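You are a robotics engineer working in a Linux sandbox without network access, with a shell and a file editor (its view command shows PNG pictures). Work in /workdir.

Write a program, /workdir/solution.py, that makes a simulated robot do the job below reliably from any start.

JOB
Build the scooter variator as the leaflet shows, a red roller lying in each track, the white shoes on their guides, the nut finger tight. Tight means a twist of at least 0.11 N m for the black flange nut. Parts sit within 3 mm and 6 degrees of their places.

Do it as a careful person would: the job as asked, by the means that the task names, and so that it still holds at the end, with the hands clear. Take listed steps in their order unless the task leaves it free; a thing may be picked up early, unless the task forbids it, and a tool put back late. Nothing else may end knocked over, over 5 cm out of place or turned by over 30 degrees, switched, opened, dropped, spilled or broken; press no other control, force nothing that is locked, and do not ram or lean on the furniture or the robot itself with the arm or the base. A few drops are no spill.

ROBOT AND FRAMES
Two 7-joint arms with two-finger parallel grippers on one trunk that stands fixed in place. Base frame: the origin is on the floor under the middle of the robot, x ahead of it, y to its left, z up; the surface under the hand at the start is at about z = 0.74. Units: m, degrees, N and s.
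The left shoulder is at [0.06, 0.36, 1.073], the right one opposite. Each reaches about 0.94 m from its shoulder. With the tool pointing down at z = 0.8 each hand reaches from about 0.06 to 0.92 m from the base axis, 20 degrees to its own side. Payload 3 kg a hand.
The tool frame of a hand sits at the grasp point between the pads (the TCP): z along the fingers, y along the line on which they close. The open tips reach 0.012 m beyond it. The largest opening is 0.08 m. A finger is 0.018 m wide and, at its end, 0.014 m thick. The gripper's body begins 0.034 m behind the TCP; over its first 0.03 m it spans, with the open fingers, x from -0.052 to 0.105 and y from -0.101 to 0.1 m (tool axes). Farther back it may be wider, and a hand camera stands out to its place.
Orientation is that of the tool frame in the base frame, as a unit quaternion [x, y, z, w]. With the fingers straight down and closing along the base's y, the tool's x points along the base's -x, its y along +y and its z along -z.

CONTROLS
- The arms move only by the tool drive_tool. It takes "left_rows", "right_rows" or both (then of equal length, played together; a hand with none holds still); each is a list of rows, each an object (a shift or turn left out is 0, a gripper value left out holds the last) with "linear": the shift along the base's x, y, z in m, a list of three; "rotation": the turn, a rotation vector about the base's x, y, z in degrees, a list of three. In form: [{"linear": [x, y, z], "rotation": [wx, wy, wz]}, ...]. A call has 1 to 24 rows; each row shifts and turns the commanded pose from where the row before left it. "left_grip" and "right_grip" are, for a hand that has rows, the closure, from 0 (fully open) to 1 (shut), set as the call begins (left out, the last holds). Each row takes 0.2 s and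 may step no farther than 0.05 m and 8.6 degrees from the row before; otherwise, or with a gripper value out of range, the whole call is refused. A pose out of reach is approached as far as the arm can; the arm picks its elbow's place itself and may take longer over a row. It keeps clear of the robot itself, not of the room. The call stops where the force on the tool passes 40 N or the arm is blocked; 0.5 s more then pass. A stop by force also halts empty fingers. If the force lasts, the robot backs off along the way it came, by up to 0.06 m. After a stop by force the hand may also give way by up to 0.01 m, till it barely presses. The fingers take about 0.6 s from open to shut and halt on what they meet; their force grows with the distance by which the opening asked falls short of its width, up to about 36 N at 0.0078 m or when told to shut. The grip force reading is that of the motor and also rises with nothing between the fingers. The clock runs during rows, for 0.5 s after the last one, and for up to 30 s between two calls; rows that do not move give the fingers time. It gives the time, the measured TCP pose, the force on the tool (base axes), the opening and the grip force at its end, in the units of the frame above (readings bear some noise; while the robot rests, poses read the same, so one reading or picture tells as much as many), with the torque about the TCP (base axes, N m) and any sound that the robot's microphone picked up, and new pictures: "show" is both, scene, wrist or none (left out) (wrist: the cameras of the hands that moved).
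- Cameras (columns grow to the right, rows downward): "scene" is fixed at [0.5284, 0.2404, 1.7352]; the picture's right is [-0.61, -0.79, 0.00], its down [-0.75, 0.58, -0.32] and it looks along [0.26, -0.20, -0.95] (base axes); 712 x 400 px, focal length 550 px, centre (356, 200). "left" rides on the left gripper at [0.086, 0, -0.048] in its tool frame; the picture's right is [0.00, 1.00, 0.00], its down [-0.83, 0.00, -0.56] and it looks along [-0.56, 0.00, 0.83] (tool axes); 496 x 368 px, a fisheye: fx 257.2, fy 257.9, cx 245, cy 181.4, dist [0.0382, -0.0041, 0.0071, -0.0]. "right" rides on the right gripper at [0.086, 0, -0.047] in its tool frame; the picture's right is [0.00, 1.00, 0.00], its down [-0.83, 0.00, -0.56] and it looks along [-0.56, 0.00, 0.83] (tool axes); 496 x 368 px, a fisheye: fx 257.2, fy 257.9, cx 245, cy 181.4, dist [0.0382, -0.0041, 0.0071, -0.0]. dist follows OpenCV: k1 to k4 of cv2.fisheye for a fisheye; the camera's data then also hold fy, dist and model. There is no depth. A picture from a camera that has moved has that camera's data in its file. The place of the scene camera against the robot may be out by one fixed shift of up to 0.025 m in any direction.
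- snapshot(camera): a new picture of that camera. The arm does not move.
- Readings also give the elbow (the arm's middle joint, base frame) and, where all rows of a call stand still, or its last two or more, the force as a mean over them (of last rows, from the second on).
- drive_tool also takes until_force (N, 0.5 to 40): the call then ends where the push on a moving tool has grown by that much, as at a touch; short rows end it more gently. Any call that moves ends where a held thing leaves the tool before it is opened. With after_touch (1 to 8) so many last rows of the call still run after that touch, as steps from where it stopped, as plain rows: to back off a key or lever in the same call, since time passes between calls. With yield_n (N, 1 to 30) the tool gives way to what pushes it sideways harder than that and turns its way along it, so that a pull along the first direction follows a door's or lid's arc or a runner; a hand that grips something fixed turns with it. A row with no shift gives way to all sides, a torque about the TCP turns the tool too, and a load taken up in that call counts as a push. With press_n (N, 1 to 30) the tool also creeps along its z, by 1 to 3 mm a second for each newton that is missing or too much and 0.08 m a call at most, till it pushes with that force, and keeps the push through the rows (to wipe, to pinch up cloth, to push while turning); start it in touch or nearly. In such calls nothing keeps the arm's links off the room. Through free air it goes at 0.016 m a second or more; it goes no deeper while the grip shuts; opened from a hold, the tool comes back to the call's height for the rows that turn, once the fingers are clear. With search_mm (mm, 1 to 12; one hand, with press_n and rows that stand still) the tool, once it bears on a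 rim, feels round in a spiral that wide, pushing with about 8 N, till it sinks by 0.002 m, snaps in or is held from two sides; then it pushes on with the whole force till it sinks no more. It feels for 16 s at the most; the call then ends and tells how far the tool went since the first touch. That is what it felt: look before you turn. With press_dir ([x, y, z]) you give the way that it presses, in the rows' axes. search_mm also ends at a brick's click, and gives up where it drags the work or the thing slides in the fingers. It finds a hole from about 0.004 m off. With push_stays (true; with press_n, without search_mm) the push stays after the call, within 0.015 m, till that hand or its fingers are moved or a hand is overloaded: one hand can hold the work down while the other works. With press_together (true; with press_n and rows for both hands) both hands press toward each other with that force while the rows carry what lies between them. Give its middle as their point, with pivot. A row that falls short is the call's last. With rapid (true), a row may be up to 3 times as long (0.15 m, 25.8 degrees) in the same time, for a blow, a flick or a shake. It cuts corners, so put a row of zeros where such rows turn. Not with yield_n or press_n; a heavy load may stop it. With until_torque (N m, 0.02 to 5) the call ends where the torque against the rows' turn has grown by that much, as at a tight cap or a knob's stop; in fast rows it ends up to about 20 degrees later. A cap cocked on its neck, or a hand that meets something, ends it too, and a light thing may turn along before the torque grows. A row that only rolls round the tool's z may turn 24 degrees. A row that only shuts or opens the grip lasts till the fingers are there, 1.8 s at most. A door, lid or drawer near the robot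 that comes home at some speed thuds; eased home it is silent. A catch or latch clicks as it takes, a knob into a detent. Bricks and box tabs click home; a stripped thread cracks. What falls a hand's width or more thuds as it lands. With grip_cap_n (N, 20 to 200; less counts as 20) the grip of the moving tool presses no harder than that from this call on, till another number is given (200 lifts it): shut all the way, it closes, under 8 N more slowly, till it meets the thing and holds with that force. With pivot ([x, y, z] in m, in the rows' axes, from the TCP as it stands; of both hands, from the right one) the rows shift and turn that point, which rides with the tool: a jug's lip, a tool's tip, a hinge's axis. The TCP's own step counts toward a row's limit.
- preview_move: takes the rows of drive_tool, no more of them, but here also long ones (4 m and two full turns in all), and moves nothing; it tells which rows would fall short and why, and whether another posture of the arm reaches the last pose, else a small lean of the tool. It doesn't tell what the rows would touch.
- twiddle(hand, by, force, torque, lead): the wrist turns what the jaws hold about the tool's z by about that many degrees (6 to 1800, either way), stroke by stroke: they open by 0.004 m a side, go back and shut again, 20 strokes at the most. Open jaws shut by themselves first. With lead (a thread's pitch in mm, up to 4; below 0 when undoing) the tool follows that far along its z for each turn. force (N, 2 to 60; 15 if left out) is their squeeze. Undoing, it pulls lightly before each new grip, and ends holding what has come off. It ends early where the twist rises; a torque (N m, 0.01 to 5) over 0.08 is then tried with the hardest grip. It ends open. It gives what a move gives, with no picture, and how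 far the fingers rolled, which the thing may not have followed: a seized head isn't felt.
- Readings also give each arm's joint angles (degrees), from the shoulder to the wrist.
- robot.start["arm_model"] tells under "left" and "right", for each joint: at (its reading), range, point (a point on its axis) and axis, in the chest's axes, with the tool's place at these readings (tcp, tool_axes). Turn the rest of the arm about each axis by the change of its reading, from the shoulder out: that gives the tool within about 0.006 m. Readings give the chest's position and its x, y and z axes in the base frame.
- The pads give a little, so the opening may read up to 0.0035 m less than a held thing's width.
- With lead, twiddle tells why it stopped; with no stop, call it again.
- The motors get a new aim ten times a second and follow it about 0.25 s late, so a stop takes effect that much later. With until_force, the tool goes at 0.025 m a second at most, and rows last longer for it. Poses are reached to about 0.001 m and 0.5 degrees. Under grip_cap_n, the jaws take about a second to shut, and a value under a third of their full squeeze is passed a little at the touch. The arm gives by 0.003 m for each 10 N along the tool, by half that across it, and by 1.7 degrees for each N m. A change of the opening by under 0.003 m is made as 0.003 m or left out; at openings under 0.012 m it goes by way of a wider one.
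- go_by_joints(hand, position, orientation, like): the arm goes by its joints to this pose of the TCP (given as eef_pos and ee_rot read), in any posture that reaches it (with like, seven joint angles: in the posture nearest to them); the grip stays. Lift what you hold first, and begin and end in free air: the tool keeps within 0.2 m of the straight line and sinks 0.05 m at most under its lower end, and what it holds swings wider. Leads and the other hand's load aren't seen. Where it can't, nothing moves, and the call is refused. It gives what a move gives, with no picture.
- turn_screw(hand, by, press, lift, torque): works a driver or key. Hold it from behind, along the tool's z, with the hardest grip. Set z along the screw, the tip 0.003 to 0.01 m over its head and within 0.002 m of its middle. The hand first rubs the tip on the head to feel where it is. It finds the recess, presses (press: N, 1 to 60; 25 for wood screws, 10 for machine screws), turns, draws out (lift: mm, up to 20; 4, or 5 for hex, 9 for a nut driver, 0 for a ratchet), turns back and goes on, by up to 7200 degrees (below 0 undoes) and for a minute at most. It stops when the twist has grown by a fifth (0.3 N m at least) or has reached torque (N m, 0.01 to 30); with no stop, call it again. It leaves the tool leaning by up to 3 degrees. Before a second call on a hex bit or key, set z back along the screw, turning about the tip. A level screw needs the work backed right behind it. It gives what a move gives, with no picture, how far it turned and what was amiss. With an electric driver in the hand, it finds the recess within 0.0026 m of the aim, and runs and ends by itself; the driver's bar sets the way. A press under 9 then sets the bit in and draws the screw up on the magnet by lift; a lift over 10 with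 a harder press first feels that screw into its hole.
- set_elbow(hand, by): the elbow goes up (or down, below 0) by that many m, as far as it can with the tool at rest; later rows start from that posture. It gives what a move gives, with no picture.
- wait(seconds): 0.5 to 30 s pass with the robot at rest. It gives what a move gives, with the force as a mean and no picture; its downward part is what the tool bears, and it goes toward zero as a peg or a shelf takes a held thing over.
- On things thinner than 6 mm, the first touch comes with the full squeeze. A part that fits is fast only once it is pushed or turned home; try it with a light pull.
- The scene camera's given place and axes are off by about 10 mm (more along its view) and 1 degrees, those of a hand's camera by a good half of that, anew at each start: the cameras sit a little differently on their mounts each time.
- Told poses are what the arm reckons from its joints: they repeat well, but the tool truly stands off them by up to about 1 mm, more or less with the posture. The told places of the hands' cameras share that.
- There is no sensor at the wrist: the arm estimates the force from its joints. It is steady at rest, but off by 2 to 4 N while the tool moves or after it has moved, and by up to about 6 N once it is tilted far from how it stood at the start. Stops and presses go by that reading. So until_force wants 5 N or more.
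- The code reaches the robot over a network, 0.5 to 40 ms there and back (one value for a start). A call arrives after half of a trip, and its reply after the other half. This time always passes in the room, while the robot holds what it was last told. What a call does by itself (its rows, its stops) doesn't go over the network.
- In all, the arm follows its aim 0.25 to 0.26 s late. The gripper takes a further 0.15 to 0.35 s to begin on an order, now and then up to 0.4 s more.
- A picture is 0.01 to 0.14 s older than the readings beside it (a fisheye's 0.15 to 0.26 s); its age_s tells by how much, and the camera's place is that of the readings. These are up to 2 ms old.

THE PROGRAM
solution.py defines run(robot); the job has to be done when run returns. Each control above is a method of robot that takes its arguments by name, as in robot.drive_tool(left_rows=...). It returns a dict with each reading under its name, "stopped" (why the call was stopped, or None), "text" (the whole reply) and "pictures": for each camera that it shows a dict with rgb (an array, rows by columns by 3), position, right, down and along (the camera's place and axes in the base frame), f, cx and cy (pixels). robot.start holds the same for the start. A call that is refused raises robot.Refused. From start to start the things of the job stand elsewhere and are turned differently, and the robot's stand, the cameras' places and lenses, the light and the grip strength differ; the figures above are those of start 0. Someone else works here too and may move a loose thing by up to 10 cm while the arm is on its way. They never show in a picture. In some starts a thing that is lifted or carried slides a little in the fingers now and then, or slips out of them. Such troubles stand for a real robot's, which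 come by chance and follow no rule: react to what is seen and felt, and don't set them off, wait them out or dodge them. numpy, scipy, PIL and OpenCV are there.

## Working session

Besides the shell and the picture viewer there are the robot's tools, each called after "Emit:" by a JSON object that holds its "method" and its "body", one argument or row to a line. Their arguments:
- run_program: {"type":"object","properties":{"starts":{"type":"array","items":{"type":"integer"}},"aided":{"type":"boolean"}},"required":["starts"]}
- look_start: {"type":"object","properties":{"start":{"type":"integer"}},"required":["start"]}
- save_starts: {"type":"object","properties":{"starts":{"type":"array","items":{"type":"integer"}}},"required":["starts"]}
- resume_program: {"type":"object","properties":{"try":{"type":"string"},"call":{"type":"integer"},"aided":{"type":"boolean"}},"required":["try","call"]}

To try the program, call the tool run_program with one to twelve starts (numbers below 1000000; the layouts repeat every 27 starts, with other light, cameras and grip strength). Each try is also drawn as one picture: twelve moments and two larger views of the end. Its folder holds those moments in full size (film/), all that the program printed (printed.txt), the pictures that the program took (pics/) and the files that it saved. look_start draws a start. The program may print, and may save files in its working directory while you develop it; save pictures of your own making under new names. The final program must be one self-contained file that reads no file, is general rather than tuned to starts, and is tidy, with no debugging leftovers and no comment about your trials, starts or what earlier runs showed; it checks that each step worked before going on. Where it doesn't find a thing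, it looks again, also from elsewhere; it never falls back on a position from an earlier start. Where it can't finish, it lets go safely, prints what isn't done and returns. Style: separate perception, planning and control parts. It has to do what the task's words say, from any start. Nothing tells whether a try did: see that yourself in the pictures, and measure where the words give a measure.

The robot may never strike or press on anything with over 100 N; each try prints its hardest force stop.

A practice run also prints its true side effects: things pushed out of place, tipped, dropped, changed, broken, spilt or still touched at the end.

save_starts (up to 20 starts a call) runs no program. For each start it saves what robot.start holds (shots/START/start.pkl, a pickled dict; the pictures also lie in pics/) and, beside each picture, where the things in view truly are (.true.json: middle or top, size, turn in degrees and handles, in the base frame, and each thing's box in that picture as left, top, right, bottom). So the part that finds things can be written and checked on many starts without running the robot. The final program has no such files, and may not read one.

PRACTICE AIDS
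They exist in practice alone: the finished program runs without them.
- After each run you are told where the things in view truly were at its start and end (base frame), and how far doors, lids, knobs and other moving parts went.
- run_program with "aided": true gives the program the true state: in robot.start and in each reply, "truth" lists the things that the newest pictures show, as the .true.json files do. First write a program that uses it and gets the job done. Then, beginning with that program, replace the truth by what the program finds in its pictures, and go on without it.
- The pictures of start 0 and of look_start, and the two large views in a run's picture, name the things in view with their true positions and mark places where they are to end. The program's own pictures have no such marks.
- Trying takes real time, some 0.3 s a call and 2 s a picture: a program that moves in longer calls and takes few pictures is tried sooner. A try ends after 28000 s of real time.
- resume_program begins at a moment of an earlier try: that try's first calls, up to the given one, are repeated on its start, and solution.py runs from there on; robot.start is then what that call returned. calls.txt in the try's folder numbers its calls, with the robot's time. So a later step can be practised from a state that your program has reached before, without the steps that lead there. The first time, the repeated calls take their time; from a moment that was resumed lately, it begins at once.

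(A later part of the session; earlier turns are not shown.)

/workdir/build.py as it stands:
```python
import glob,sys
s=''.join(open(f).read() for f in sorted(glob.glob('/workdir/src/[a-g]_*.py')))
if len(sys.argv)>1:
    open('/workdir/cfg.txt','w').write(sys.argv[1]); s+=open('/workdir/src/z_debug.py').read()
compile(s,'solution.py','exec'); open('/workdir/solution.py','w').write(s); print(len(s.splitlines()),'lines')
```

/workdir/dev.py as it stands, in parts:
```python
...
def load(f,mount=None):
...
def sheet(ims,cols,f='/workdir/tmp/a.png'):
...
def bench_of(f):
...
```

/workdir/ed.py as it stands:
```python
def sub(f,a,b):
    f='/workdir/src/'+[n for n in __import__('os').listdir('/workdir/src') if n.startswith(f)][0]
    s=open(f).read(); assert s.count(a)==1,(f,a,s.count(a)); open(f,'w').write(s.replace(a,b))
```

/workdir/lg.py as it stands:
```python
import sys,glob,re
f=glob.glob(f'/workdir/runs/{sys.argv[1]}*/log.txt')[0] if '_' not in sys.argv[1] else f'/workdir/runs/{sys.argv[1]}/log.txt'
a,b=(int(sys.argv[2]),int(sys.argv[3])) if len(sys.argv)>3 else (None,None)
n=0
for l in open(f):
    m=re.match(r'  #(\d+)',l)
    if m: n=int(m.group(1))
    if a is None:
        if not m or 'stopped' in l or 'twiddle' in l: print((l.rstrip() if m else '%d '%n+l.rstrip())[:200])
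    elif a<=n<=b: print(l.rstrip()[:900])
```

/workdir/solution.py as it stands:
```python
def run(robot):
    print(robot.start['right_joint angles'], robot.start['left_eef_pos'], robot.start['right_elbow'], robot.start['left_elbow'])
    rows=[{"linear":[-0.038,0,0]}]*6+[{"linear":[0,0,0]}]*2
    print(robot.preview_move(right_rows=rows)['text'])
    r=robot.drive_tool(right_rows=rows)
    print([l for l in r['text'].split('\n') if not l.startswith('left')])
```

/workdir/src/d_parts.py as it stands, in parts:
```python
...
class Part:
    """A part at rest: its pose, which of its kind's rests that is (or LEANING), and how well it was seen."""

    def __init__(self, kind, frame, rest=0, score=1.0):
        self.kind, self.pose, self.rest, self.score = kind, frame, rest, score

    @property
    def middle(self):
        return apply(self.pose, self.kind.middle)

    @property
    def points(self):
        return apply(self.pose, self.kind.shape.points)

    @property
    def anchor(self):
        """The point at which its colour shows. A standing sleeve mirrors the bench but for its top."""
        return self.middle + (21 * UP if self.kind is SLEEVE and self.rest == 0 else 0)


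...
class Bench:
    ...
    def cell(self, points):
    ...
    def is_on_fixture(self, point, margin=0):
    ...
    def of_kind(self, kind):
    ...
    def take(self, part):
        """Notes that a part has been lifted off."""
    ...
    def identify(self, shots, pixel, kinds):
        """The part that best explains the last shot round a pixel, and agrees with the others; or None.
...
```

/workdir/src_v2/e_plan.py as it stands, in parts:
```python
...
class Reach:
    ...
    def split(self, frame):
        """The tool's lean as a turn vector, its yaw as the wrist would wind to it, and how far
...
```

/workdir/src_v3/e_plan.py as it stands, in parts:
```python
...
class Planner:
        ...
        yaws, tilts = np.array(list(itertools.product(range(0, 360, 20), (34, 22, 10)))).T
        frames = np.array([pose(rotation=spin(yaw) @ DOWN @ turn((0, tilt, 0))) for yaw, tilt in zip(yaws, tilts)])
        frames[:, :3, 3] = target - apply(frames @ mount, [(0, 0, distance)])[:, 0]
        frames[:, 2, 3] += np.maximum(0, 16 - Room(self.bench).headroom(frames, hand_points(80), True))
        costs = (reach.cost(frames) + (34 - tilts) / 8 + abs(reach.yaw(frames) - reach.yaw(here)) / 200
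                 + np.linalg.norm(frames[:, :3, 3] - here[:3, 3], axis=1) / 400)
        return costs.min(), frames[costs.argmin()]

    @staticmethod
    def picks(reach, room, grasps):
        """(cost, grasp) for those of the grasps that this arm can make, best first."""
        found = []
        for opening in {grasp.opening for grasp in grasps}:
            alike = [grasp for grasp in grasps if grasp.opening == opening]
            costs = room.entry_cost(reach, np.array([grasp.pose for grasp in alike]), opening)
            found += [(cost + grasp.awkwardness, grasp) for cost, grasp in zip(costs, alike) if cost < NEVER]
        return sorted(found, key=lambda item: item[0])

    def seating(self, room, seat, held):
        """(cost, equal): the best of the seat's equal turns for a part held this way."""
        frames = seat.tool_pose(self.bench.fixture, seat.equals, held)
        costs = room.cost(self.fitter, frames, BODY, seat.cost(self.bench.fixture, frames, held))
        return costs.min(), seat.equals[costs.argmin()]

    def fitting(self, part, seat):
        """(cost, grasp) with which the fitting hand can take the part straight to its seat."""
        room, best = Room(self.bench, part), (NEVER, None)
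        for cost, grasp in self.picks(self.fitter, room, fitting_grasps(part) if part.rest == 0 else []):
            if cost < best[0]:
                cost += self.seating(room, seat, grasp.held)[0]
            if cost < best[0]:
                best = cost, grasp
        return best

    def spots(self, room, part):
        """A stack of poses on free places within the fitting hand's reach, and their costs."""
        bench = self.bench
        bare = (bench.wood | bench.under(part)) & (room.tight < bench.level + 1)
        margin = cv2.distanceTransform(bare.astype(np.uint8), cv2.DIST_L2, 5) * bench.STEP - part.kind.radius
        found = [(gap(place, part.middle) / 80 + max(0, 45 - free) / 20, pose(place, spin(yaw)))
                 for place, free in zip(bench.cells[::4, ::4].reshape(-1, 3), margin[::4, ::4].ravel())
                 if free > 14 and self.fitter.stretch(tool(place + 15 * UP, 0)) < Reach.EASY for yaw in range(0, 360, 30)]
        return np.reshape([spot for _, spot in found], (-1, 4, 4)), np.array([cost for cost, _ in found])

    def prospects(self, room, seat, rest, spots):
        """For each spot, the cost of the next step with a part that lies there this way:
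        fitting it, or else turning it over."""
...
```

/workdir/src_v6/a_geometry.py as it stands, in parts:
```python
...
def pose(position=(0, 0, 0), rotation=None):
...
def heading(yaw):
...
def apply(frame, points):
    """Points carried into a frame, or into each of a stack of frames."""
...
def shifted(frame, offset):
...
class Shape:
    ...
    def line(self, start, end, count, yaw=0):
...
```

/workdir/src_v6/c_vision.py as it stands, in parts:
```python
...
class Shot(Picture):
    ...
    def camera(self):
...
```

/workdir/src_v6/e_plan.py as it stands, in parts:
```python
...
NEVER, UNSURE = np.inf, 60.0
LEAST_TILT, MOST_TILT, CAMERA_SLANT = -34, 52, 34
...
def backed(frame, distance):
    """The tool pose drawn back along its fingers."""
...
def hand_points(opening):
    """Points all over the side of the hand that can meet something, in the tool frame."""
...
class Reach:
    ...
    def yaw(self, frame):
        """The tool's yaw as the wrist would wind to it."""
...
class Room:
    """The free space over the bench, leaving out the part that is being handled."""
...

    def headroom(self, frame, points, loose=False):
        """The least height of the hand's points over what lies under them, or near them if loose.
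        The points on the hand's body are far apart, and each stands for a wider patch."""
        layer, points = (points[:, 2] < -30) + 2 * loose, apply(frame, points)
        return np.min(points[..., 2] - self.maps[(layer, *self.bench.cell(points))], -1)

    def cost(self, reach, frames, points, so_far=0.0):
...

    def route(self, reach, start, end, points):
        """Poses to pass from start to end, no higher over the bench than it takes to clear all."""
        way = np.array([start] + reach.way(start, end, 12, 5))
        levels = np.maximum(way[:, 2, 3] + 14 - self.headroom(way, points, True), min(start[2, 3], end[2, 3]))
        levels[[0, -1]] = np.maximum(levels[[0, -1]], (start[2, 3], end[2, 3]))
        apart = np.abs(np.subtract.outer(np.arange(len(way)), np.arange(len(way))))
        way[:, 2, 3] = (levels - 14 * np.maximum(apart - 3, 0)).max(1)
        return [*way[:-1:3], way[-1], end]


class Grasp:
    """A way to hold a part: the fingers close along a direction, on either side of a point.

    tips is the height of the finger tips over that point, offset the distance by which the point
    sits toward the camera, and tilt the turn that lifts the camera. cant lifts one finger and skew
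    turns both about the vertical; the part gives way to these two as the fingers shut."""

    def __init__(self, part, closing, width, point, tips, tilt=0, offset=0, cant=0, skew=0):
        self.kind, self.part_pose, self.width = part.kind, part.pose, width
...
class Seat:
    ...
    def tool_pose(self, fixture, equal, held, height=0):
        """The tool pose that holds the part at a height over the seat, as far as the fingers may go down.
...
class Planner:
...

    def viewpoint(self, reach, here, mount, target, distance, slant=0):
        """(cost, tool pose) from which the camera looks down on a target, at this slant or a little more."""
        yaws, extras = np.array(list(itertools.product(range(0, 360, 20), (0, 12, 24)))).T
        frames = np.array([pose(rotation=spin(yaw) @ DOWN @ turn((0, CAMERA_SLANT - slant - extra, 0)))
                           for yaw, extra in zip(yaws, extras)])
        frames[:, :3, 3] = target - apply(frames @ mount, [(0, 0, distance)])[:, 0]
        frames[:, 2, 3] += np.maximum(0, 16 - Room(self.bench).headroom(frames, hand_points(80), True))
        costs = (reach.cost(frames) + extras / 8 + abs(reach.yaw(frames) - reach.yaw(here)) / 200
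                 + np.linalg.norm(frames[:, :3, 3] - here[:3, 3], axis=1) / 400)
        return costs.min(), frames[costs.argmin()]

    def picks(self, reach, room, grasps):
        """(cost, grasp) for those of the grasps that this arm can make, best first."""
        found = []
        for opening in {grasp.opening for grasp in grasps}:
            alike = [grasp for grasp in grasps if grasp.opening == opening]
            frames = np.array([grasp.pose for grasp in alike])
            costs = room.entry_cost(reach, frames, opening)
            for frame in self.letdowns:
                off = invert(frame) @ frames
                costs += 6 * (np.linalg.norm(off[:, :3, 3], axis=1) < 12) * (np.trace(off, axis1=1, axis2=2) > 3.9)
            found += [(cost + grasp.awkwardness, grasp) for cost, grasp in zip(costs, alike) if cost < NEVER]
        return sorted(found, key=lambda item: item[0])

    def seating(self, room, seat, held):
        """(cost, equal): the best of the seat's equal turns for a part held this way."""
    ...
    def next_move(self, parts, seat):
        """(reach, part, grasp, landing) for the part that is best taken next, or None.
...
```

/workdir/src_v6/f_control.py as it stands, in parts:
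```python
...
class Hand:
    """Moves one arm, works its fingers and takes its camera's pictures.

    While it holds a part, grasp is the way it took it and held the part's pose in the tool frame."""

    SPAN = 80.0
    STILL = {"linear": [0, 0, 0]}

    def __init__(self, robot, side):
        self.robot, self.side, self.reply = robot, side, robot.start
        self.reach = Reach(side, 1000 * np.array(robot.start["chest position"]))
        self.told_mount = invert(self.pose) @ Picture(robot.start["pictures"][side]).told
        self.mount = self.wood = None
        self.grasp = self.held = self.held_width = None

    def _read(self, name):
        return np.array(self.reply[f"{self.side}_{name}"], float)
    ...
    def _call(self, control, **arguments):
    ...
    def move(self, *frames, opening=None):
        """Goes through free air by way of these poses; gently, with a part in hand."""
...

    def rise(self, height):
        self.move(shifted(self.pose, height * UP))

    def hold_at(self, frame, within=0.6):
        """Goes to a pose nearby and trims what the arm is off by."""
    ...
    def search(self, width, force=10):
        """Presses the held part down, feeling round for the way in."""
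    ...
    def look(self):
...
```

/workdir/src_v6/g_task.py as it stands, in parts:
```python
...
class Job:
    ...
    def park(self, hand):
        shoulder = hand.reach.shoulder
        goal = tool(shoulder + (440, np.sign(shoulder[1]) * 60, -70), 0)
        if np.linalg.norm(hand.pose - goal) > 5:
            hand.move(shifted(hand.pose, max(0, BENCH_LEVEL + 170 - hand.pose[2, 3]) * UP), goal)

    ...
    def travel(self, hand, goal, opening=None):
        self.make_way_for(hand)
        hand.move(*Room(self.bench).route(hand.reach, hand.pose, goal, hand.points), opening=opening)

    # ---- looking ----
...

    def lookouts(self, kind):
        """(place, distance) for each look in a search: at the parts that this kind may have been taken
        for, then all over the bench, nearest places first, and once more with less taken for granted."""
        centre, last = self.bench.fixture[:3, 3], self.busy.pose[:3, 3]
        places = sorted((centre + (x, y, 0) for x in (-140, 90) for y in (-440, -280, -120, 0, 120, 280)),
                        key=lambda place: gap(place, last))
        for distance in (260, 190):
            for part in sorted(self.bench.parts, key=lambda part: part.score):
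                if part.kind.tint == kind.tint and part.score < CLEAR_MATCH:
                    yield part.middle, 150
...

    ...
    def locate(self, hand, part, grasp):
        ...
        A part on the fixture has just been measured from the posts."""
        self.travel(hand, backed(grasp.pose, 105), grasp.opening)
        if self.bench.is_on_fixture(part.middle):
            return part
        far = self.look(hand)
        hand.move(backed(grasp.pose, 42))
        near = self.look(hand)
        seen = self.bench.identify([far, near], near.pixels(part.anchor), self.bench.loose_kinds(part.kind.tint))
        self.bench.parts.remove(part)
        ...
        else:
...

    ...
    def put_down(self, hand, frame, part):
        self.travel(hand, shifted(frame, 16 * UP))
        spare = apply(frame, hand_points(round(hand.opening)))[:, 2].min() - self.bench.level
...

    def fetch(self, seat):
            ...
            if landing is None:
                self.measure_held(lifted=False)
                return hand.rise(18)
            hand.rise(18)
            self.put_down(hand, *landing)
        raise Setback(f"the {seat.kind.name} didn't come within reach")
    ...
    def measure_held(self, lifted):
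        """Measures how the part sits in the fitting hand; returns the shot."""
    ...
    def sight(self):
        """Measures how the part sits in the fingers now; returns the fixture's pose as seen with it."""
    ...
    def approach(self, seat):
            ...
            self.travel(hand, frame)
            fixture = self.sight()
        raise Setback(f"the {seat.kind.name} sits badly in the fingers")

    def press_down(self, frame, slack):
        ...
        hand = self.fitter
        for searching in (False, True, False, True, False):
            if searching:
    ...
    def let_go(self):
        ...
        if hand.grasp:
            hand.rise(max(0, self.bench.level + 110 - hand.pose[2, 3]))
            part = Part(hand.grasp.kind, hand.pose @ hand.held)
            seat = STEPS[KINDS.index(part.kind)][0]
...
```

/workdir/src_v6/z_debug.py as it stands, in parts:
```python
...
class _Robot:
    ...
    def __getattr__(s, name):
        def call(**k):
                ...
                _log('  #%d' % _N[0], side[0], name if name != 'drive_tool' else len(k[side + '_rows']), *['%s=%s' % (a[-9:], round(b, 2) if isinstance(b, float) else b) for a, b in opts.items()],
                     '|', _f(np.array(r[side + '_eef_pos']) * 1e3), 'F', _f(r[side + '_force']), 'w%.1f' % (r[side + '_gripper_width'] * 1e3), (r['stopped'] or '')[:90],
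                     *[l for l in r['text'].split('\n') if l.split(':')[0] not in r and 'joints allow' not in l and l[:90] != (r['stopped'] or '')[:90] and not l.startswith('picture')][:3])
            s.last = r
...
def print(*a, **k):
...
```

View /workdir/tmp/a.png

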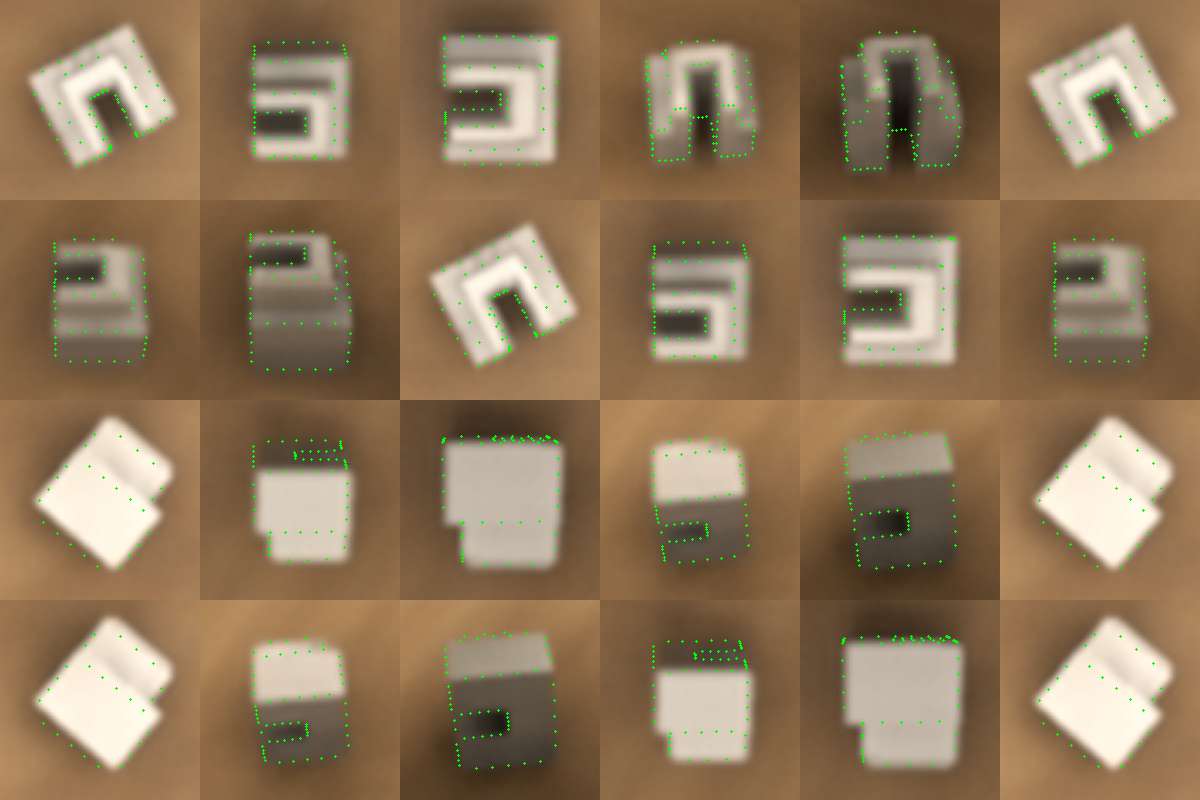

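```bash
cd /workdir; python - <<'EOF'
from ed import sub
sub('e','''    def headroom(self, frame, points, loose=False):
        """The least height of the hand's points over what lies under them, or near them if loose.
        The points on the hand's body are far apart, and each stands for a wider patch."""
        layer, points = (points[:, 2] < -30) + 2 * loose, apply(frame, points)
        return np.min(points[..., 2] - self.maps[(layer, *self.bench.cell(points))], -1)
''','''    def headroom(self, frame, points, loose=False, allowance=0):
        """The least height of the hand's points over what lies under them, or near them if loose, with an
        allowance over the bare bench. The points on the hand's body are far apart, and each stands for a patch."""
        layer, points = (points[:, 2] < -30) + 2 * loose, apply(frame, points)
        under = self.maps[(layer, *self.bench.cell(points))]
        return np.min(points[..., 2] - under + allowance * (under < self.bench.level + 1), -1)
''')
s=open('src/e_plan.py').read()
a=s.index('    def route(self'); b=s.index('class Grasp:')
s=s[:a]+'''    @staticmethod
    def eased(way, levels, plateau):
        """A stack of poses raised or lowered to these levels, with ramps between them."""
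        levels[[0, -1]] = np.maximum(levels[[0, -1]], way[[0, -1], 2, 3])
        apart = np.abs(np.subtract.outer(np.arange(len(way)), np.arange(len(way))))
        return shifted(way, np.outer((levels - 16 * np.maximum(apart - plateau, 0)).max(1) - way[:, 2, 3], UP))

    def route(self, reach, start, end, points):
        """Poses for an empty hand to pass from start to end, clear of everything."""
        way = np.array([start] + reach.way(start, end, 12, 5))
        levels = np.maximum(way[:, 2, 3] + 14 - self.headroom(way, points, True), min(start[2, 3], end[2, 3]))
        way = self.eased(way, levels, 3)
        return [*way[:-1:3], way[-1], end]

    def carriage(self, reach, start, end, points, load):
        """The same with a load in hand. Of the ways tried it is the one on which a fall would do least harm:
        low, and over bare wood, where there is no edge to send a falling part rolling."""
        found = []
        for via, share in itertools.product([start] + [shifted(start, 55 * heading(yaw)) for yaw in range(0, 360, 30)], (0.5, 1)):
            stops = start, via, pose(via[:3, 3] + share * (end[:3, 3] - via[:3, 3]), end[:3, :3]), end
            way = np.array([start] + [frame for a, b in zip(stops, stops[1:]) if not np.allclose(a, b)
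                                      for frame in reach.way(a, b, 16, 7)])
            way = self.eased(way, way[:, 2, 3] + 12 - self.headroom(way, np.vstack([points, load]), True, 7), 1)
            passing = apply(way, load)
            uneven = (self.maps[2] > self.bench.level + 1) | ~self.bench.top()
            harm = passing[..., 2].min(1) - self.bench.level + 30 * uneven[self.bench.cell(passing)].any(1)
            found.append((np.sum(5 + harm + np.minimum(20 * reach.cost(way), 2000)), way))
        return [*min(found, key=lambda item: item[0])[1], end]


'''+s[b:]
open('src/e_plan.py','w').write(s)
sub('e','''        found = []
        for via, share in itertools''','''        found, uneven = [], (self.maps[2] > self.bench.level + 1) | ~self.bench.top()
        for via, share in itertools''')
sub('e','''            uneven = (self.maps[2] > self.bench.level + 1) | ~self.bench.top()
''','')
sub('e','''    def viewpoint(self, reach, here, mount, target, distance, slant=0):
        """(cost, tool pose) from which the camera looks down on a target, at this slant or a little more."""
        yaws, extras = np.array(list(itertools.product(range(0, 360, 20), (0, 12, 24)))).T''','''    def viewpoint(self, reach, here, mount, target, distance, slant=0, taken=()):
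        """(cost, tool pose) from which the camera looks down on a target at about this slant,
        and from another side than in the shots already taken."""
        yaws, extras = np.array(list(itertools.product(range(0, 360, 20), (-12, 0, 12, 24)))).T''')
sub('e','''        costs = (reach.cost(frames) + extras / 8 + abs(reach.yaw(frames) - reach.yaw(here)) / 200
                 + np.linalg.norm(frames[:, :3, 3] - here[:3, 3], axis=1) / 400)
''','''        costs = (reach.cost(frames) + abs(extras) / 8 + abs(reach.yaw(frames) - reach.yaw(here)) / 200
                 + np.linalg.norm(frames[:, :3, 3] - here[:3, 3], axis=1) / 400)
        for shot in taken:
            costs += 20 * np.maximum(0, (frames @ mount)[:, :3, 2] @ shot.camera[:3, 2] - 0.55)
''')
# control
sub('f','''    @property
    def points(self):
        """Points on the hand and on what it holds, in the tool frame."""
        own = hand_points(round(self.opening))
        return np.vstack([own, apply(self.held, self.grasp.kind.shape.points)]) if self.grasp else own
''','''    @property
    def is_wound(self):
        """Whether the upper arm has rolled so far that it may run into its stop."""
        return abs(self._read("joint angles")[2]) > (145 if self.grasp else 110)
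''')
sub('f','''    def rise(self, height):''','''    def unwind(self, frame):
        """Goes to a pose by the joints, into the posture with the elbow up."""
        self._call(self.robot.go_by_joints, hand=self.side, position=(frame[:3, 3] / 1000).tolist(),
                   orientation=Rotation.from_matrix(frame[:3, :3]).as_quat().tolist(), like=self.ELBOW_UP)

    def rise(self, height):''')
sub('f','''    STILL = {"linear": [0, 0, 0]}
''','''    STILL = {"linear": [0, 0, 0]}
    ELBOW_UP = [0, 0, 0, 120, 0, 60, 0]
''')
sub('g','''        if np.linalg.norm(hand.pose - goal) > 5:
            hand.move(''','''        if hand.is_wound:
            hand.rise(max(0, BENCH_LEVEL + 220 - hand.pose[2, 3]))
            hand.unwind(goal)
        elif np.linalg.norm(hand.pose - goal) > 5:
            hand.move(''')
sub('g','''        hand.move(*Room(self.bench).route(hand.reach, hand.pose, goal, hand.points), opening=opening)
''','''        if hand.is_wound:
            self.park(hand)
        room, points = Room(self.bench), hand_points(round(hand.opening))
        if hand.grasp:
            hand.move(*room.carriage(hand.reach, hand.pose, goal, points, apply(hand.held, hand.grasp.kind.shape.points)))
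        else:
            hand.move(*room.route(hand.reach, hand.pose, goal, points), opening=opening)
''')
sub('g','''    def lookouts(self, kind):''','''    def study(self, hand, part):
        """Slanting shots of a part from three sides, which tell how it has come to lie."""
        shots = []
        for _ in range(3):
            cost, frame = self.planner.viewpoint(hand.reach, hand.pose, hand.mount, part.middle, 130, CAMERA_SLANT, shots)
            if cost < NEVER:
                self.travel(hand, frame, Hand.SPAN)
                shots.append(self.look(hand))
        return shots

    def lookouts(self, kind):''')
sub('g','''        self.travel(hand, backed(grasp.pose, 105), grasp.opening)
        if self.bench.is_on_fixture(part.middle):
            return part
        far = self.look(hand)''','''        if self.bench.is_on_fixture(part.middle):
            self.travel(hand, backed(grasp.pose, 105), grasp.opening)
            return part
        around = self.study(hand, part) if part.kind in self.bench.upset and part.kind.tint == "grey" else []
        self.travel(hand, backed(grasp.pose, 105), grasp.opening)
        far = self.look(hand)''')
sub('g','''self.bench.identify([far, near], near''','''self.bench.identify(around + [far, near], near''')
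sub('g','''        self.travel(hand, shifted(frame, 16 * UP))''','''        self.travel(hand, shifted(frame, 6 * UP))''')
sub('g','''                self.measure_held(lifted=False)
                return hand.rise(18)
            hand.rise(18)
''','''                self.measure_held(lifted=False)
                return
''')
sub('g','''            hand.rise(max(0, self.bench.level + 110 - hand.pose[2, 3]))
''','')
sub('g','''        for searching in (False, True, False, True, False):''','''        for searching in (False, False, True, False, True, False):''')
sub('g','''            fixture = self.sight()
            hand.hold_at(seat.tool_pose(fixture, equal, hand.held, height + 3))
''','''            if hand.pose[2, 3] > seat.tool_pose(fixture, equal, hand.held, height)[2, 3]:
                fixture = self.sight()
                hand.hold_at(seat.tool_pose(fixture, equal, hand.held, height + 3))
''')
sub('z','''(r['stopped'] or '')[:90],
''','''(r['stopped'] or '')[:90], 'j3=%d' % r[side + '_joint angles'][2] if abs(r[side + '_joint angles'][2]) > 70 else '',
''')
sub('z','''and 'joints allow' not in l and''','''and 'joints allow a turn' not in l and''')
EOF
cat > t31.py <<'EOF'
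import sys
from dev import *
import matplotlib
EOF
cat > t31.py <<'EOF'
import sys,re
from dev import *
run=sys.argv[1]; ims=[]
for f in sorted(glob.glob(f'runs/{run}/cp*.pkl'))[:int(sys.argv[2])]:
    b,P=bench_of(f[5:]); cp=pickle.load(open(f,'rb'))
    if cp['tag']!='fit': continue
    seats=STEPS[-cp['steps']]; seat=[s for s in seats if (s.kind.name,s.yaw) not in cp['seated']][0]
    reach,part,g,landing=P.next_move(b.of_kind(seat.kind),seat); b.take(part); room=Room(b)
    if landing: end=shifted(landing[0],6*UP)
    else: end=seat.tool_pose(b.fixture,P.seating(room,seat,g.held)[1],g.held,seat.entry+20)
    t0=time.time(); load=apply(g.held,part.kind.shape.points); way=np.array(room.carriage(reach,g.pose,end,hand_points(round(g.width)),load))
    low=apply(way,load)[...,2].min(1)-b.level
    print(part.kind.name[:3],'%.1fs'%(time.time()-t0),'turn %.0f'%(reach.yaw(end)-reach.yaw(g.pose)),*['%.0f'%v for v in low])
    h=room.tight-b.level; im=np.zeros(h.shape+(3,),np.uint8); im[b.wood]=(60,110,150); im[h>0]=np.c_[np.clip(100+2*h[h>0],0,255),np.clip(h[h>0],0,255),0*h[h>0]]
    for fr,l in zip(way,low):
        i,j=b.cell(fr[:3,3]); d=fr[:2,1]*4; cv2.line(im,(int(j-d[1]),int(i-d[0])),(int(j+d[1]),int(i+d[0])),(0,255,0) if l<8 else (0,255,255) if l<25 else (0,0,255),1)
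    ims.append(im[150:370,70:470][::-1,::-1])
sheet(ims,3)
EOF
python t31.py 025_start8 12
```

```text
sle 0.1s turn 30 5 5 5 9 25 29 45 61 61 62 78 94 94 102 102 102
rol 0.1s turn -63 23 23 23 23 17 14 14 15 15 15 5 5 5 5 7 23 39 55 60 61 61 74 74 69
rol 0.1s turn -4 23 23 23 19 17 17 14 14 14 5 5 5 5 7 23 39 55 71 71 71 71 69
rol 0.1s turn 62 23 23 23 23 19 14 14 5 5 15 24 40 56 72 78 78 78 78 69
rol 0.1s turn 122 23 23 29 29 29 13 15 18 18 18 18 15 15 27 27 42 42 55 71 78 87 88 92 92 92 69
rol 0.1s turn -4 23 23 23 22 16 5 5 5 5 13 29 45 61 72 78 94 94 94 94 94 69
rol 0.1s turn -123 23 23 23 22 15 5 5 5 5 5 5 5 5 5 6 22 38 54 55 60 73 89 89 90 90 69
ram 0.1s turn -18 7 7 17 17 17 17 5 5 13 29 29 29 29 22 6 6 6 6
sho 0.1s turn 29 5 5 16 16 16 16 20 36 51 67 69 69 84 84 84 86 86 86
sho 0.0s turn 9 5 5 5 6 6 6
sho 0.1s turn -8 5 5 5 5 5 6 6 6
nut 0.1s turn 14 5 5 5 5 5 5 5 5 5 5 5 5 5 5 5 6 6 6
```

View /workdir/tmp/a.png

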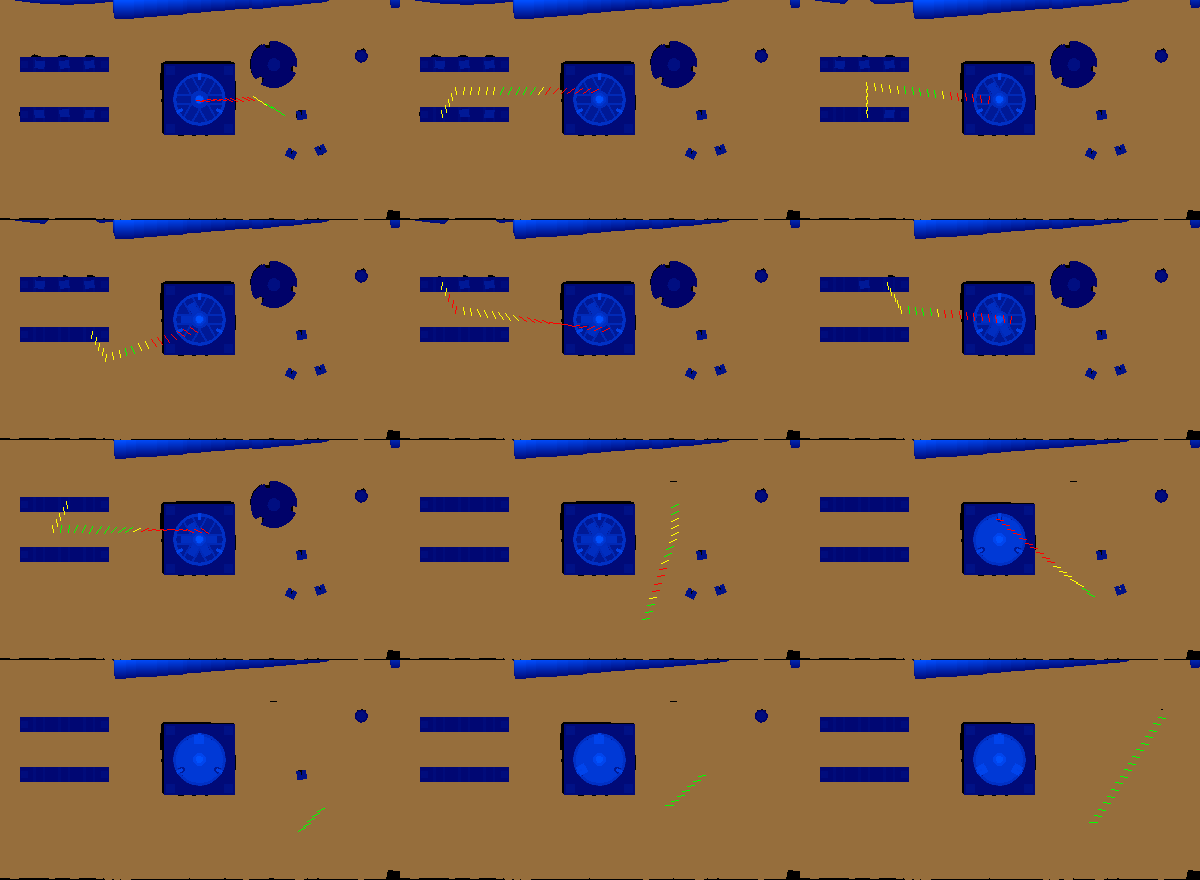

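```bash
cd /workdir; python - <<'EOF'
from ed import sub
sub('e','''            harm = passing[..., 2].min(1) - self.bench.level + 30 * uneven[self.bench.cell(passing)].any(1)
''','''            harm = (passing[..., 2].min(1) - self.bench.level + 30 * uneven[self.bench.cell(passing)].any(1)
                    + abs(way[:, 0, 3] - self.bench.fixture[0, 3]) / 4)
''')
sub('e','''        low, and over bare wood, where there is no edge to send a falling part rolling."""''','''        low, over bare wood with no edge to send it rolling, and away from the bench's front and back."""''')
EOF
python t31.py 025_start9 7 | cut -c1-120; python build.py "{'drops':{'rol':2,'sho':2},'p':0.45,'seed':2,'attempts':3}"
```

```text
sle 0.1s turn 180 5 5 5 5 5 5 5 5 5 5 5 5 5 5 5 5 5 5 5 5 5 5 5 5 5 5 18 18 18 30 46 62 78 78 78 78 94 102 102 102
rol 0.1s turn -58 23 23 23 23 17 5 5 14 14 14 14 5 5 5 7 23 39 55 60 61 61 73 73 69
rol 0.1s turn -3 32 32 23 23 17 5 5 5 5 7 23 39 55 71 72 88 88 69
rol 0.1s turn 55 22 22 22 22 17 17 17 17 14 14 5 7 23 39 55 71 78 78 78 78 78 69
rol 0.1s turn 118 32 32 23 22 15 5 15 15 15 15 11 27 27 42 44 60 76 78 87 92 92 92 91 69
rol 0.1s turn -177 32 32 23 21 13 5 5 5 5 5 5 5 5 5 5 5 5 5 5 5 5 5 14 14 14 14 14 14 5 5 5 5 10 26 42 58 71 77 93 94 94
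rol 0.1s turn -3 24 23 23 19 23 23 23 23 23 23 7 6 6 6
2247 lines
```

Emit:
{"method": "run_program", "body": {
  "starts": [27,31,32,33],
  "aided": true
}}

```text
start 27: the program ran to its end; ended at 1160 s after 498 calls; force stops 0; side effects: none; picture: runs/032_start27/film.png
truly, at the start (base frame, m): pulley sleeve middle [0.665, -0.001, 0.761], turned -65.0 degrees; ramp plate middle [0.869, -0.165, 0.747], turned -63.0 degrees; red roller weight middle [0.755, 0.38, 0.757], turned -90.0 degrees; red roller weight middle [0.755, 0.33, 0.757], turned -90.0 degrees; red roller weight middle [0.755, 0.28, 0.757], turned -90.0 degrees; red roller weight middle [0.855, 0.38, 0.757], turned -90.0 degrees; red roller weight middle [0.848, 0.33, 0.757], turned -90.0 degrees; red roller weight middle [0.855, 0.28, 0.757], turned -90.0 degrees; white guide shoe middle [0.679, -0.193, 0.749], turned -14.0 degrees; white guide shoe middle [0.664, -0.239, 0.749], turned 26.0 degrees; white guide shoe middle [0.741, -0.312, 0.749], turned 25.0 degrees; black flange nut middle [0.91, -0.28, 0.746], turned -77.0 degrees; black damper rubber middle [0.685, -0.492, 0.754], turned -90.0 degrees
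truly, at the end (base frame, m): ramp plate middle [0.785, 0.06, 0.801], turned 149.0 degrees; white guide shoe middle [0.765, 0.026, 0.799], turned -121.0 degrees; white guide shoe middle [0.765, 0.095, 0.799], turned 120.0 degrees; white guide shoe middle [0.825, 0.06, 0.799], turned 0.0 degrees; black flange nut middle [0.785, 0.06, 0.815], turned 60.0 degrees; black damper rubber middle [0.685, -0.492, 0.754], turned -90.0 degrees; black damper rubber middle [0.685, -0.577, 0.754], turned -90.0 degrees; black damper rubber middle [0.81, -0.492, 0.754], turned -90.0 degrees; black damper rubber middle [0.81, -0.577, 0.754], turned -90.0 degrees
#74 Setback: the roller slipped out of the fingers.
#93 Setback: the roller slipped out of the fingers.
#290 Setback: the shoe slipped out of the fingers.
#365 Setback: the shoe slipped out of the fingers.
#497 The variator is built and its nut is tight.

start 31: the program ran to its end; ended at 1861 s after 733 calls; force stops 0; side effects: va roller0 on the floor; picture: runs/032_start31/film.png
truly, at the start (base frame, m): pulley sleeve middle [0.616, 0.034, 0.761], turned -83.0 degrees; ramp plate middle [0.869, -0.152, 0.747], turned -75.0 degrees; red roller weight middle [0.755, 0.38, 0.757], turned -90.0 degrees; red roller weight middle [0.755, 0.33, 0.757], turned -90.0 degrees; red roller weight middle [0.755, 0.28, 0.757], turned -90.0 degrees; red roller weight middle [0.855, 0.38, 0.757], turned -90.0 degrees; red roller weight middle [0.855, 0.33, 0.757], turned -90.0 degrees; red roller weight middle [0.856, 0.28, 0.757], turned -90.0 degrees; white guide shoe middle [0.74, -0.063, 0.749], turned 2.0 degrees; white guide shoe middle [0.656, -0.118, 0.749], turned 26.0 degrees; white guide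 shoe middle [0.625, -0.274, 0.749], turned 10.0 degrees; black flange nut middle [0.762, -0.312, 0.746], turned -68.0 degrees
truly, at the end (base frame, m): pulley sleeve middle [0.785, 0.06, 0.773], turned 63.0 degrees; ramp plate middle [0.869, -0.152, 0.747], turned -75.0 degrees; red roller weight middle [0.788, 1.075, 0.009], turned -90.0 degrees; red roller weight middle [0.785, 0.086, 0.778], turned -90.0 degrees; red roller weight middle [0.807, 0.073, 0.778], turned -150.0 degrees; red roller weight middle [0.762, 0.047, 0.778], turned 30.0 degrees; red roller weight middle [0.762, 0.073, 0.778], turned -30.0 degrees; red roller weight middle [0.785, 0.034, 0.778], turned -90.0 degrees; white guide shoe middle [0.74, -0.063, 0.749], turned 2.0 degrees; white guide shoe middle [0.656, -0.118, 0.749], turned 26.0 degrees; white guide shoe middle [0.625, -0.274, 0.749], turned 10.0 degrees; black flange nut middle [0.762, -0.312, 0.746], turned -68.0 degrees; black damper rubber middle [0.685, -0.492, 0.754], turned -90.0 degrees; black damper rubber middle [0.685, -0.577, 0.754], turned -90.0 degrees; black damper rubber middle [0.81, -0.492, 0.754], turned -90.0 degrees; black damper rubber middle [0.81, -0.577, 0.754], turned -90.0 degrees
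#78 Setback: the roller slipped out of the fingers.
#98 Setback: the roller slipped out of the fingers.
#272 Setback: no roller is to be seen within reach.
#349 Setback: no roller is to be seen within reach.
#426 Setback: no roller is to be seen within reach.
#502 Setback: no roller is to be seen within reach.
#578 Setback: no roller is to be seen within reach.
#656 Setback: no roller is to be seen within reach.
#732 Setback: no roller is to be seen within reach.
#732 Giving up, as the roller step keeps going wrong. Not done: roller (1 of 6 not in place), ramp plate (1 of 1 not in place), shoe (3 of 3 not in place), nut (1 of 1 not in place), tightening the nut.

start 32: the program ran to its end; ended at 1256 s after 497 calls; force stops 0; side effects: none; picture: runs/032_start32/film.png
truly, at the start (base frame, m): pulley sleeve middle [0.693, -0.102, 0.761], turned -64.0 degrees; ramp plate middle [0.854, -0.076, 0.747], turned -82.0 degrees; red roller weight middle [0.755, 0.38, 0.757], turned -90.0 degrees; red roller weight middle [0.755, 0.33, 0.757], turned -90.0 degrees; red roller weight middle [0.755, 0.28, 0.757], turned -90.0 degrees; red roller weight middle [0.855, 0.38, 0.757], turned -90.0 degrees; red roller weight middle [0.855, 0.33, 0.757], turned -90.0 degrees; red roller weight middle [0.855, 0.28, 0.757], turned -90.0 degrees; white guide shoe middle [0.624, -0.149, 0.749], turned -34.0 degrees; white guide shoe middle [0.716, -0.169, 0.749], turned 36.0 degrees; white guide shoe middle [0.781, -0.238, 0.749], turned 27.0 degrees; black flange nut middle [0.831, -0.276, 0.746], turned -92.0 degrees
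truly, at the end (base frame, m): ramp plate middle [0.785, 0.06, 0.801], turned 28.0 degrees; red roller weight middle [0.762, 0.047, 0.778], turned 30.0 degrees; white guide shoe middle [0.825, 0.06, 0.799], turned 0.0 degrees; white guide shoe middle [0.765, 0.026, 0.799], turned -120.0 degrees; white guide shoe middle [0.766, 0.095, 0.799], turned 120.0 degrees; black flange nut middle [0.785, 0.06, 0.815], turned 63.0 degrees; black damper rubber middle [0.685, -0.492, 0.754], turned -90.0 degrees; black damper rubber middle [0.685, -0.577, 0.754], turned -90.0 degrees; black damper rubber middle [0.81, -0.492, 0.754], turned -90.0 degrees; black damper rubber middle [0.81, -0.577, 0.754], turned -90.0 degrees
#97 Setback: the roller slipped out of the fingers.
#156 Setback: the roller slipped out of the fingers.
#335 Setback: the shoe slipped out of the fingers.
#404 Setback: the shoe slipped out of the fingers.
#496 The variator is built and its nut is tight.

start 33: the program ran to its end; ended at 1320 s after 542 calls; force stops 0; side effects: none; picture: runs/032_start33/film.png
truly, at the start (base frame, m): pulley sleeve middle [0.702, -0.082, 0.761], turned -79.0 degrees; ramp plate middle [0.852, -0.157, 0.747], turned -79.0 degrees; red roller weight middle [0.755, 0.38, 0.757], turned -90.0 degrees; red roller weight middle [0.755, 0.33, 0.757], turned -90.0 degrees; red roller weight middle [0.755, 0.28, 0.757], turned -90.0 degrees; red roller weight middle [0.855, 0.38, 0.757], turned -90.0 degrees; red roller weight middle [0.855, 0.33, 0.757], turned -90.0 degrees; red roller weight middle [0.849, 0.28, 0.757], turned -90.0 degrees; white guide shoe middle [0.63, -0.117, 0.749], turned -34.0 degrees; white guide shoe middle [0.794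, -0.247, 0.749], turned -22.0 degrees; white guide shoe middle [0.707, -0.269, 0.749], turned -17.0 degrees; black flange nut middle [0.878, -0.264, 0.746], turned -64.0 degrees
truly, at the end (base frame, m): ramp plate middle [0.785, 0.06, 0.801], turned 29.0 degrees; red roller weight middle [0.762, 0.047, 0.778], turned 30.0 degrees; white guide shoe middle [0.825, 0.06, 0.799], turned 0.0 degrees; white guide shoe middle [0.765, 0.026, 0.799], turned -120.0 degrees; white guide shoe middle [0.766, 0.095, 0.799], turned 120.0 degrees; black flange nut middle [0.785, 0.06, 0.815], turned 62.0 degrees; black damper rubber middle [0.685, -0.492, 0.754], turned -90.0 degrees; black damper rubber middle [0.685, -0.577, 0.754], turned -90.0 degrees; black damper rubber middle [0.81, -0.492, 0.754], turned -90.0 degrees; black damper rubber middle [0.81, -0.577, 0.754], turned -90.0 degrees
#77 Setback: the roller slipped out of the fingers.
#96 Setback: the roller slipped out of the fingers.
#305 Setback: the shoe slipped out of the fingers.
#331 Setback: the shoe slipped out of the fingers.
#541 The variator is built and its nut is tight.
```

```bash
cd /workdir; cat > dr.py <<'EOF'
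import sys,glob,re
# where drops happened and what became known
for f in sorted(glob.glob(f'runs/{sys.argv[1]}*/log.txt')):
    L=open(f).read().split('\n'); print(f[5:-8],[l for l in L if l.startswith('end')])
    for i,l in enumerate(L):
        if 'slipped out' in l:
            forced=[k for k in range(max(0,i-5),i) if 'DROP' in L[k]]
            c=[x for x in L[forced[0]:i] if x.startswith('  #')][0] if forced else L[i-1]
            k=l[17:20]; kn=[x for x in L[i:i+40] if x.startswith('known')][1:2]
            print('  ',k,L[forced[0]][12:] if forced else 'REAL',c.split()[0],c.split('|')[1].split('F')[0],'->',' '.join(w for w in ''.join(kn).split() if w[:3]==k and not re.search(r'\((75|85)\d,\d+,75[6-9]',w)))
            if len(sys.argv)>2:
                for x in L[i:]:
                    if x.startswith(('pick','put',' seen')): print('        ',x[:110])
                    if x.startswith(' evidence') and x.split()[-2]=='1': break
EOF
python dr.py 032; python lg.py 032_start31 66 82 | cut -c1-130;  python lg.py 032_start31 92 99 | cut -c1-130; grep -c "j3=" runs/032*/log.txt; grep "go_by" runs/032*/log.txt | cut -c1-60,250-400
```

```text
032_start27 ['end; real time 730 clock 1160.4']
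   rol row 2 of 24 #72  767.8 269.4 782.1  -> rol(849,331,757)0.75 rol(784,266,749)0.79
   rol row 12 of 24 #91  807.8 221.0 782.8  -> rol(849,331,757)0.75 rol(784,266,749)0.79 rol(811,220,749)0.78
   sho row 2 of 23 #288  686.8 -178.7 770.5  -> sho(666,-238,750)0.73 sho(742,-311,750)0.75 sho-1(692,-152,752)0.85
   sho row 5 of 8 #363  636.2 -191.6 761.1  -> sho-1(692,-152,752)0.85 sho(632,-190,750)0.76
032_start31 ['end; real time 1002 clock 1861.5']
   rol row 15 of 24 #76  803.1 194.7 765.7  -> rol(803,185,749)0.81
   rol row 7 of 16 #96  802.0 145.0 812.8  -> 
032_start32 ['end; real time 714 clock 1256.0']
   rol row 8 of 23 #95  797.9 209.4 763.1  -> rol1(801,202,747)0.76
   rol row 16 of 24 #154  784.7 192.7 793.1  -> rol1(801,202,747)0.76 rol1(768,174,747)0.97
   sho row 6 of 21 #333  693.6 -60.2 771.1  -> sho(781,-238,750)0.67 sho5(677,-29,749)0.73
   sho row 15 of 20 #402  666.0 -47.4 766.7  -> sho-1(607,124,751)0.77 sho(671,-44,750)0.87
032_start33 ['end; real time 800 clock 1320.3']
   rol row 12 of 24 #75  801.4 240.2 763.8  -> rol(848,279,758)0.72 rol(800,228,750)0.76
   rol row 7 of 24 #94  801.0 266.6 782.3  -> rol(848,279,758)0.72 rol(786,218,750)0.76 rol(767,185,750)0.76
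   sho row 11 of 24 #303  711.6 -106.6 778.0  -> sho(707,-269,751)0.82 sho(609,-130,751)0.67 sho(718,-99,751)0.70
   sho row 10 of 17 #329  777.7 -8.3 833.5  -> sho(707,-269,751)0.82 sho(609,-130,751)0.67 sho5(765,-105,750)0.55
  #66 l 6 left_grip=0.0 | 780.7 51.8 859.3 F -0.3 -0.3 1.1 w79.9
  #67 l 1 show=wrist | 780.2 51.8 859.0 F -0.6 -1.2 1.5 w79.9
 fixture 0.1 -0.3 -0.1 / 0.1 0.0 0.0 0.77
 evidence sleeve 0 2 0.79
=== fit roller 30 call 67 clock 169.6
pick left roller 0 756.5 379.5 757.5 w14 yaw -93 tilt 0 cant 0 skew 0 off 4 stretch 616
  #68 l 11 left_grip=0.68 | 755.4 374.3 871.9 F -2.0 0.0 -0.3 w26.2
  #69 l 1 show=wrist | 755.6 374.2 871.8 F -2.0 0.0 -0.3 w26.2
  #70 l 3 | 756.3 375.7 808.3 F 0.1 -1.6 -0.9 w26.2
  #71 l 1 show=wrist | 756.4 375.6 808.6 F 0.1 -1.7 -0.5 w26.2
 seen roller 0 755.7 380.2 757.4 0.79 true -0.7 -0.2 -0.4 yaw -90
  #72 l 2 | 755.6 375.7 791.1 F -0.1 -1.0 -1.7 w26.2
  #73 l 6 til_force=8 | 755.8 375.2 767.6 F -1.8 -2.3 0.7 w26.2
  #74 l 4 left_grip=1.0 | 755.8 375.2 767.6 F -1.8 -2.1 0.7 w13.2
  #75 l 1 show=wrist | 755.8 375.2 767.6 F -1.8 -2.2 0.7 w13.2
 gripped 0.2 -0.2 0.0 / 0.0 -0.0 -0.3 0.81 true -0.6 -0.1 -0.5 yaw -91
*** DROP at row 15 of 24
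  #76 l 15 | 803.1 194.7 765.7 F -1.0 -1.7 -1.0 w13.2
  #77 l 3 left_grip=0.4 | 802.7 171.5 789.4 F -2.2 -0.9 -1.4 w48.0
  #78 l 2 left_grip=0.55 | 802.8 171.5 789.4 F -2.3 -0.8 -1.5 w36.0
!!! Setback: the roller slipped out of the fingers.
=== recover roller 30 call 78 clock 187.0
  #79 l 3 left_grip=0.47 | 802.8 171.5 789.4 F -2.2 -0.7 -1.5 w42.0
  #80 l 2 | 800.7 170.1 819.7 F -2.0 -1.9 -0.9 w42.0
  #81 l 7 left_grip=0.0 | 781.8 137.2 891.0 F -0.2 -1.5 -2.7 w79.9
  #82 l 1 show=wrist | 781.9 137.2 891.1 F -0.2 -1.3 -2.7 w79.9
inspect 802.8 171.5 789.4 230
known: rol(856,330,757)0.72 rol(857,280,757)0.72 rol(756,330,757)0.77 rol(856,380,757)0.71 rol(757,279,757)0.76 rol(803,185,749)0.
  #92 l 6 til_force=8 | 802.3 181.1 758.2 F 0.1 -2.2 0.0 w25.7
  #93 l 2 | 801.3 182.0 759.7 F 0.7 -2.9 -0.2 w25.7
  #94 l 4 left_grip=1.0 | 801.3 181.9 759.6 F 0.8 -2.8 0.0 w13.2
  #95 l 1 show=wrist | 801.3 181.9 759.6 F 0.7 -2.9 0.0 w13.2
 gripped -0.2 -0.1 0.0 / 0.0 -0.0 -0.1 0.71 true -0.9 -0.0 -0.5 yaw -120
*** DROP at row 7 of 16
  #96 l 7 | 802.0 145.0 812.8 F -3.1 -1.8 -2.7 w13.2
  #97 l 3 left_grip=0.4 | 803.4 108.3 819.9 F -1.7 -1.6 -0.8 w48.0
  #98 l 2 left_grip=0.55 | 802.8 107.5 819.8 F -1.4 -2.0 -1.0 w36.0
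!!! Setback: the roller slipped out of the fingers.
=== recover roller 30 call 98 clock 215.0
  #99 l 3 left_grip=0.47 | 802.8 107.5 819.8 F -1.5 -2.0 -1.0 w42.0
runs/032_start27/log.txt:0
runs/032_start31/log.txt:11
runs/032_start32/log.txt:0
runs/032_start33/log.txt:4
runs/032_start31/log.txt:  #336 r go_by_joints position=[0.5
runs/032_start31/log.txt:  #381 l go_by_joints position=[0.5
runs/032_start31/log.txt:  #633 r go_by_joints position=[0.5
runs/032_start33/log.txt:  #245 l go_by_joints position=[0.5
runs/032_start33/log.txt:  #515 r go_by_joints position=[0.5
```

```bash
cd /workdir; python build.py "{'drops':{'sle':1,'ram':2,'nut':2},'p':0.7,'seed':3,'attempts':3,'late':0.3}"
```

```text
2247 lines
```

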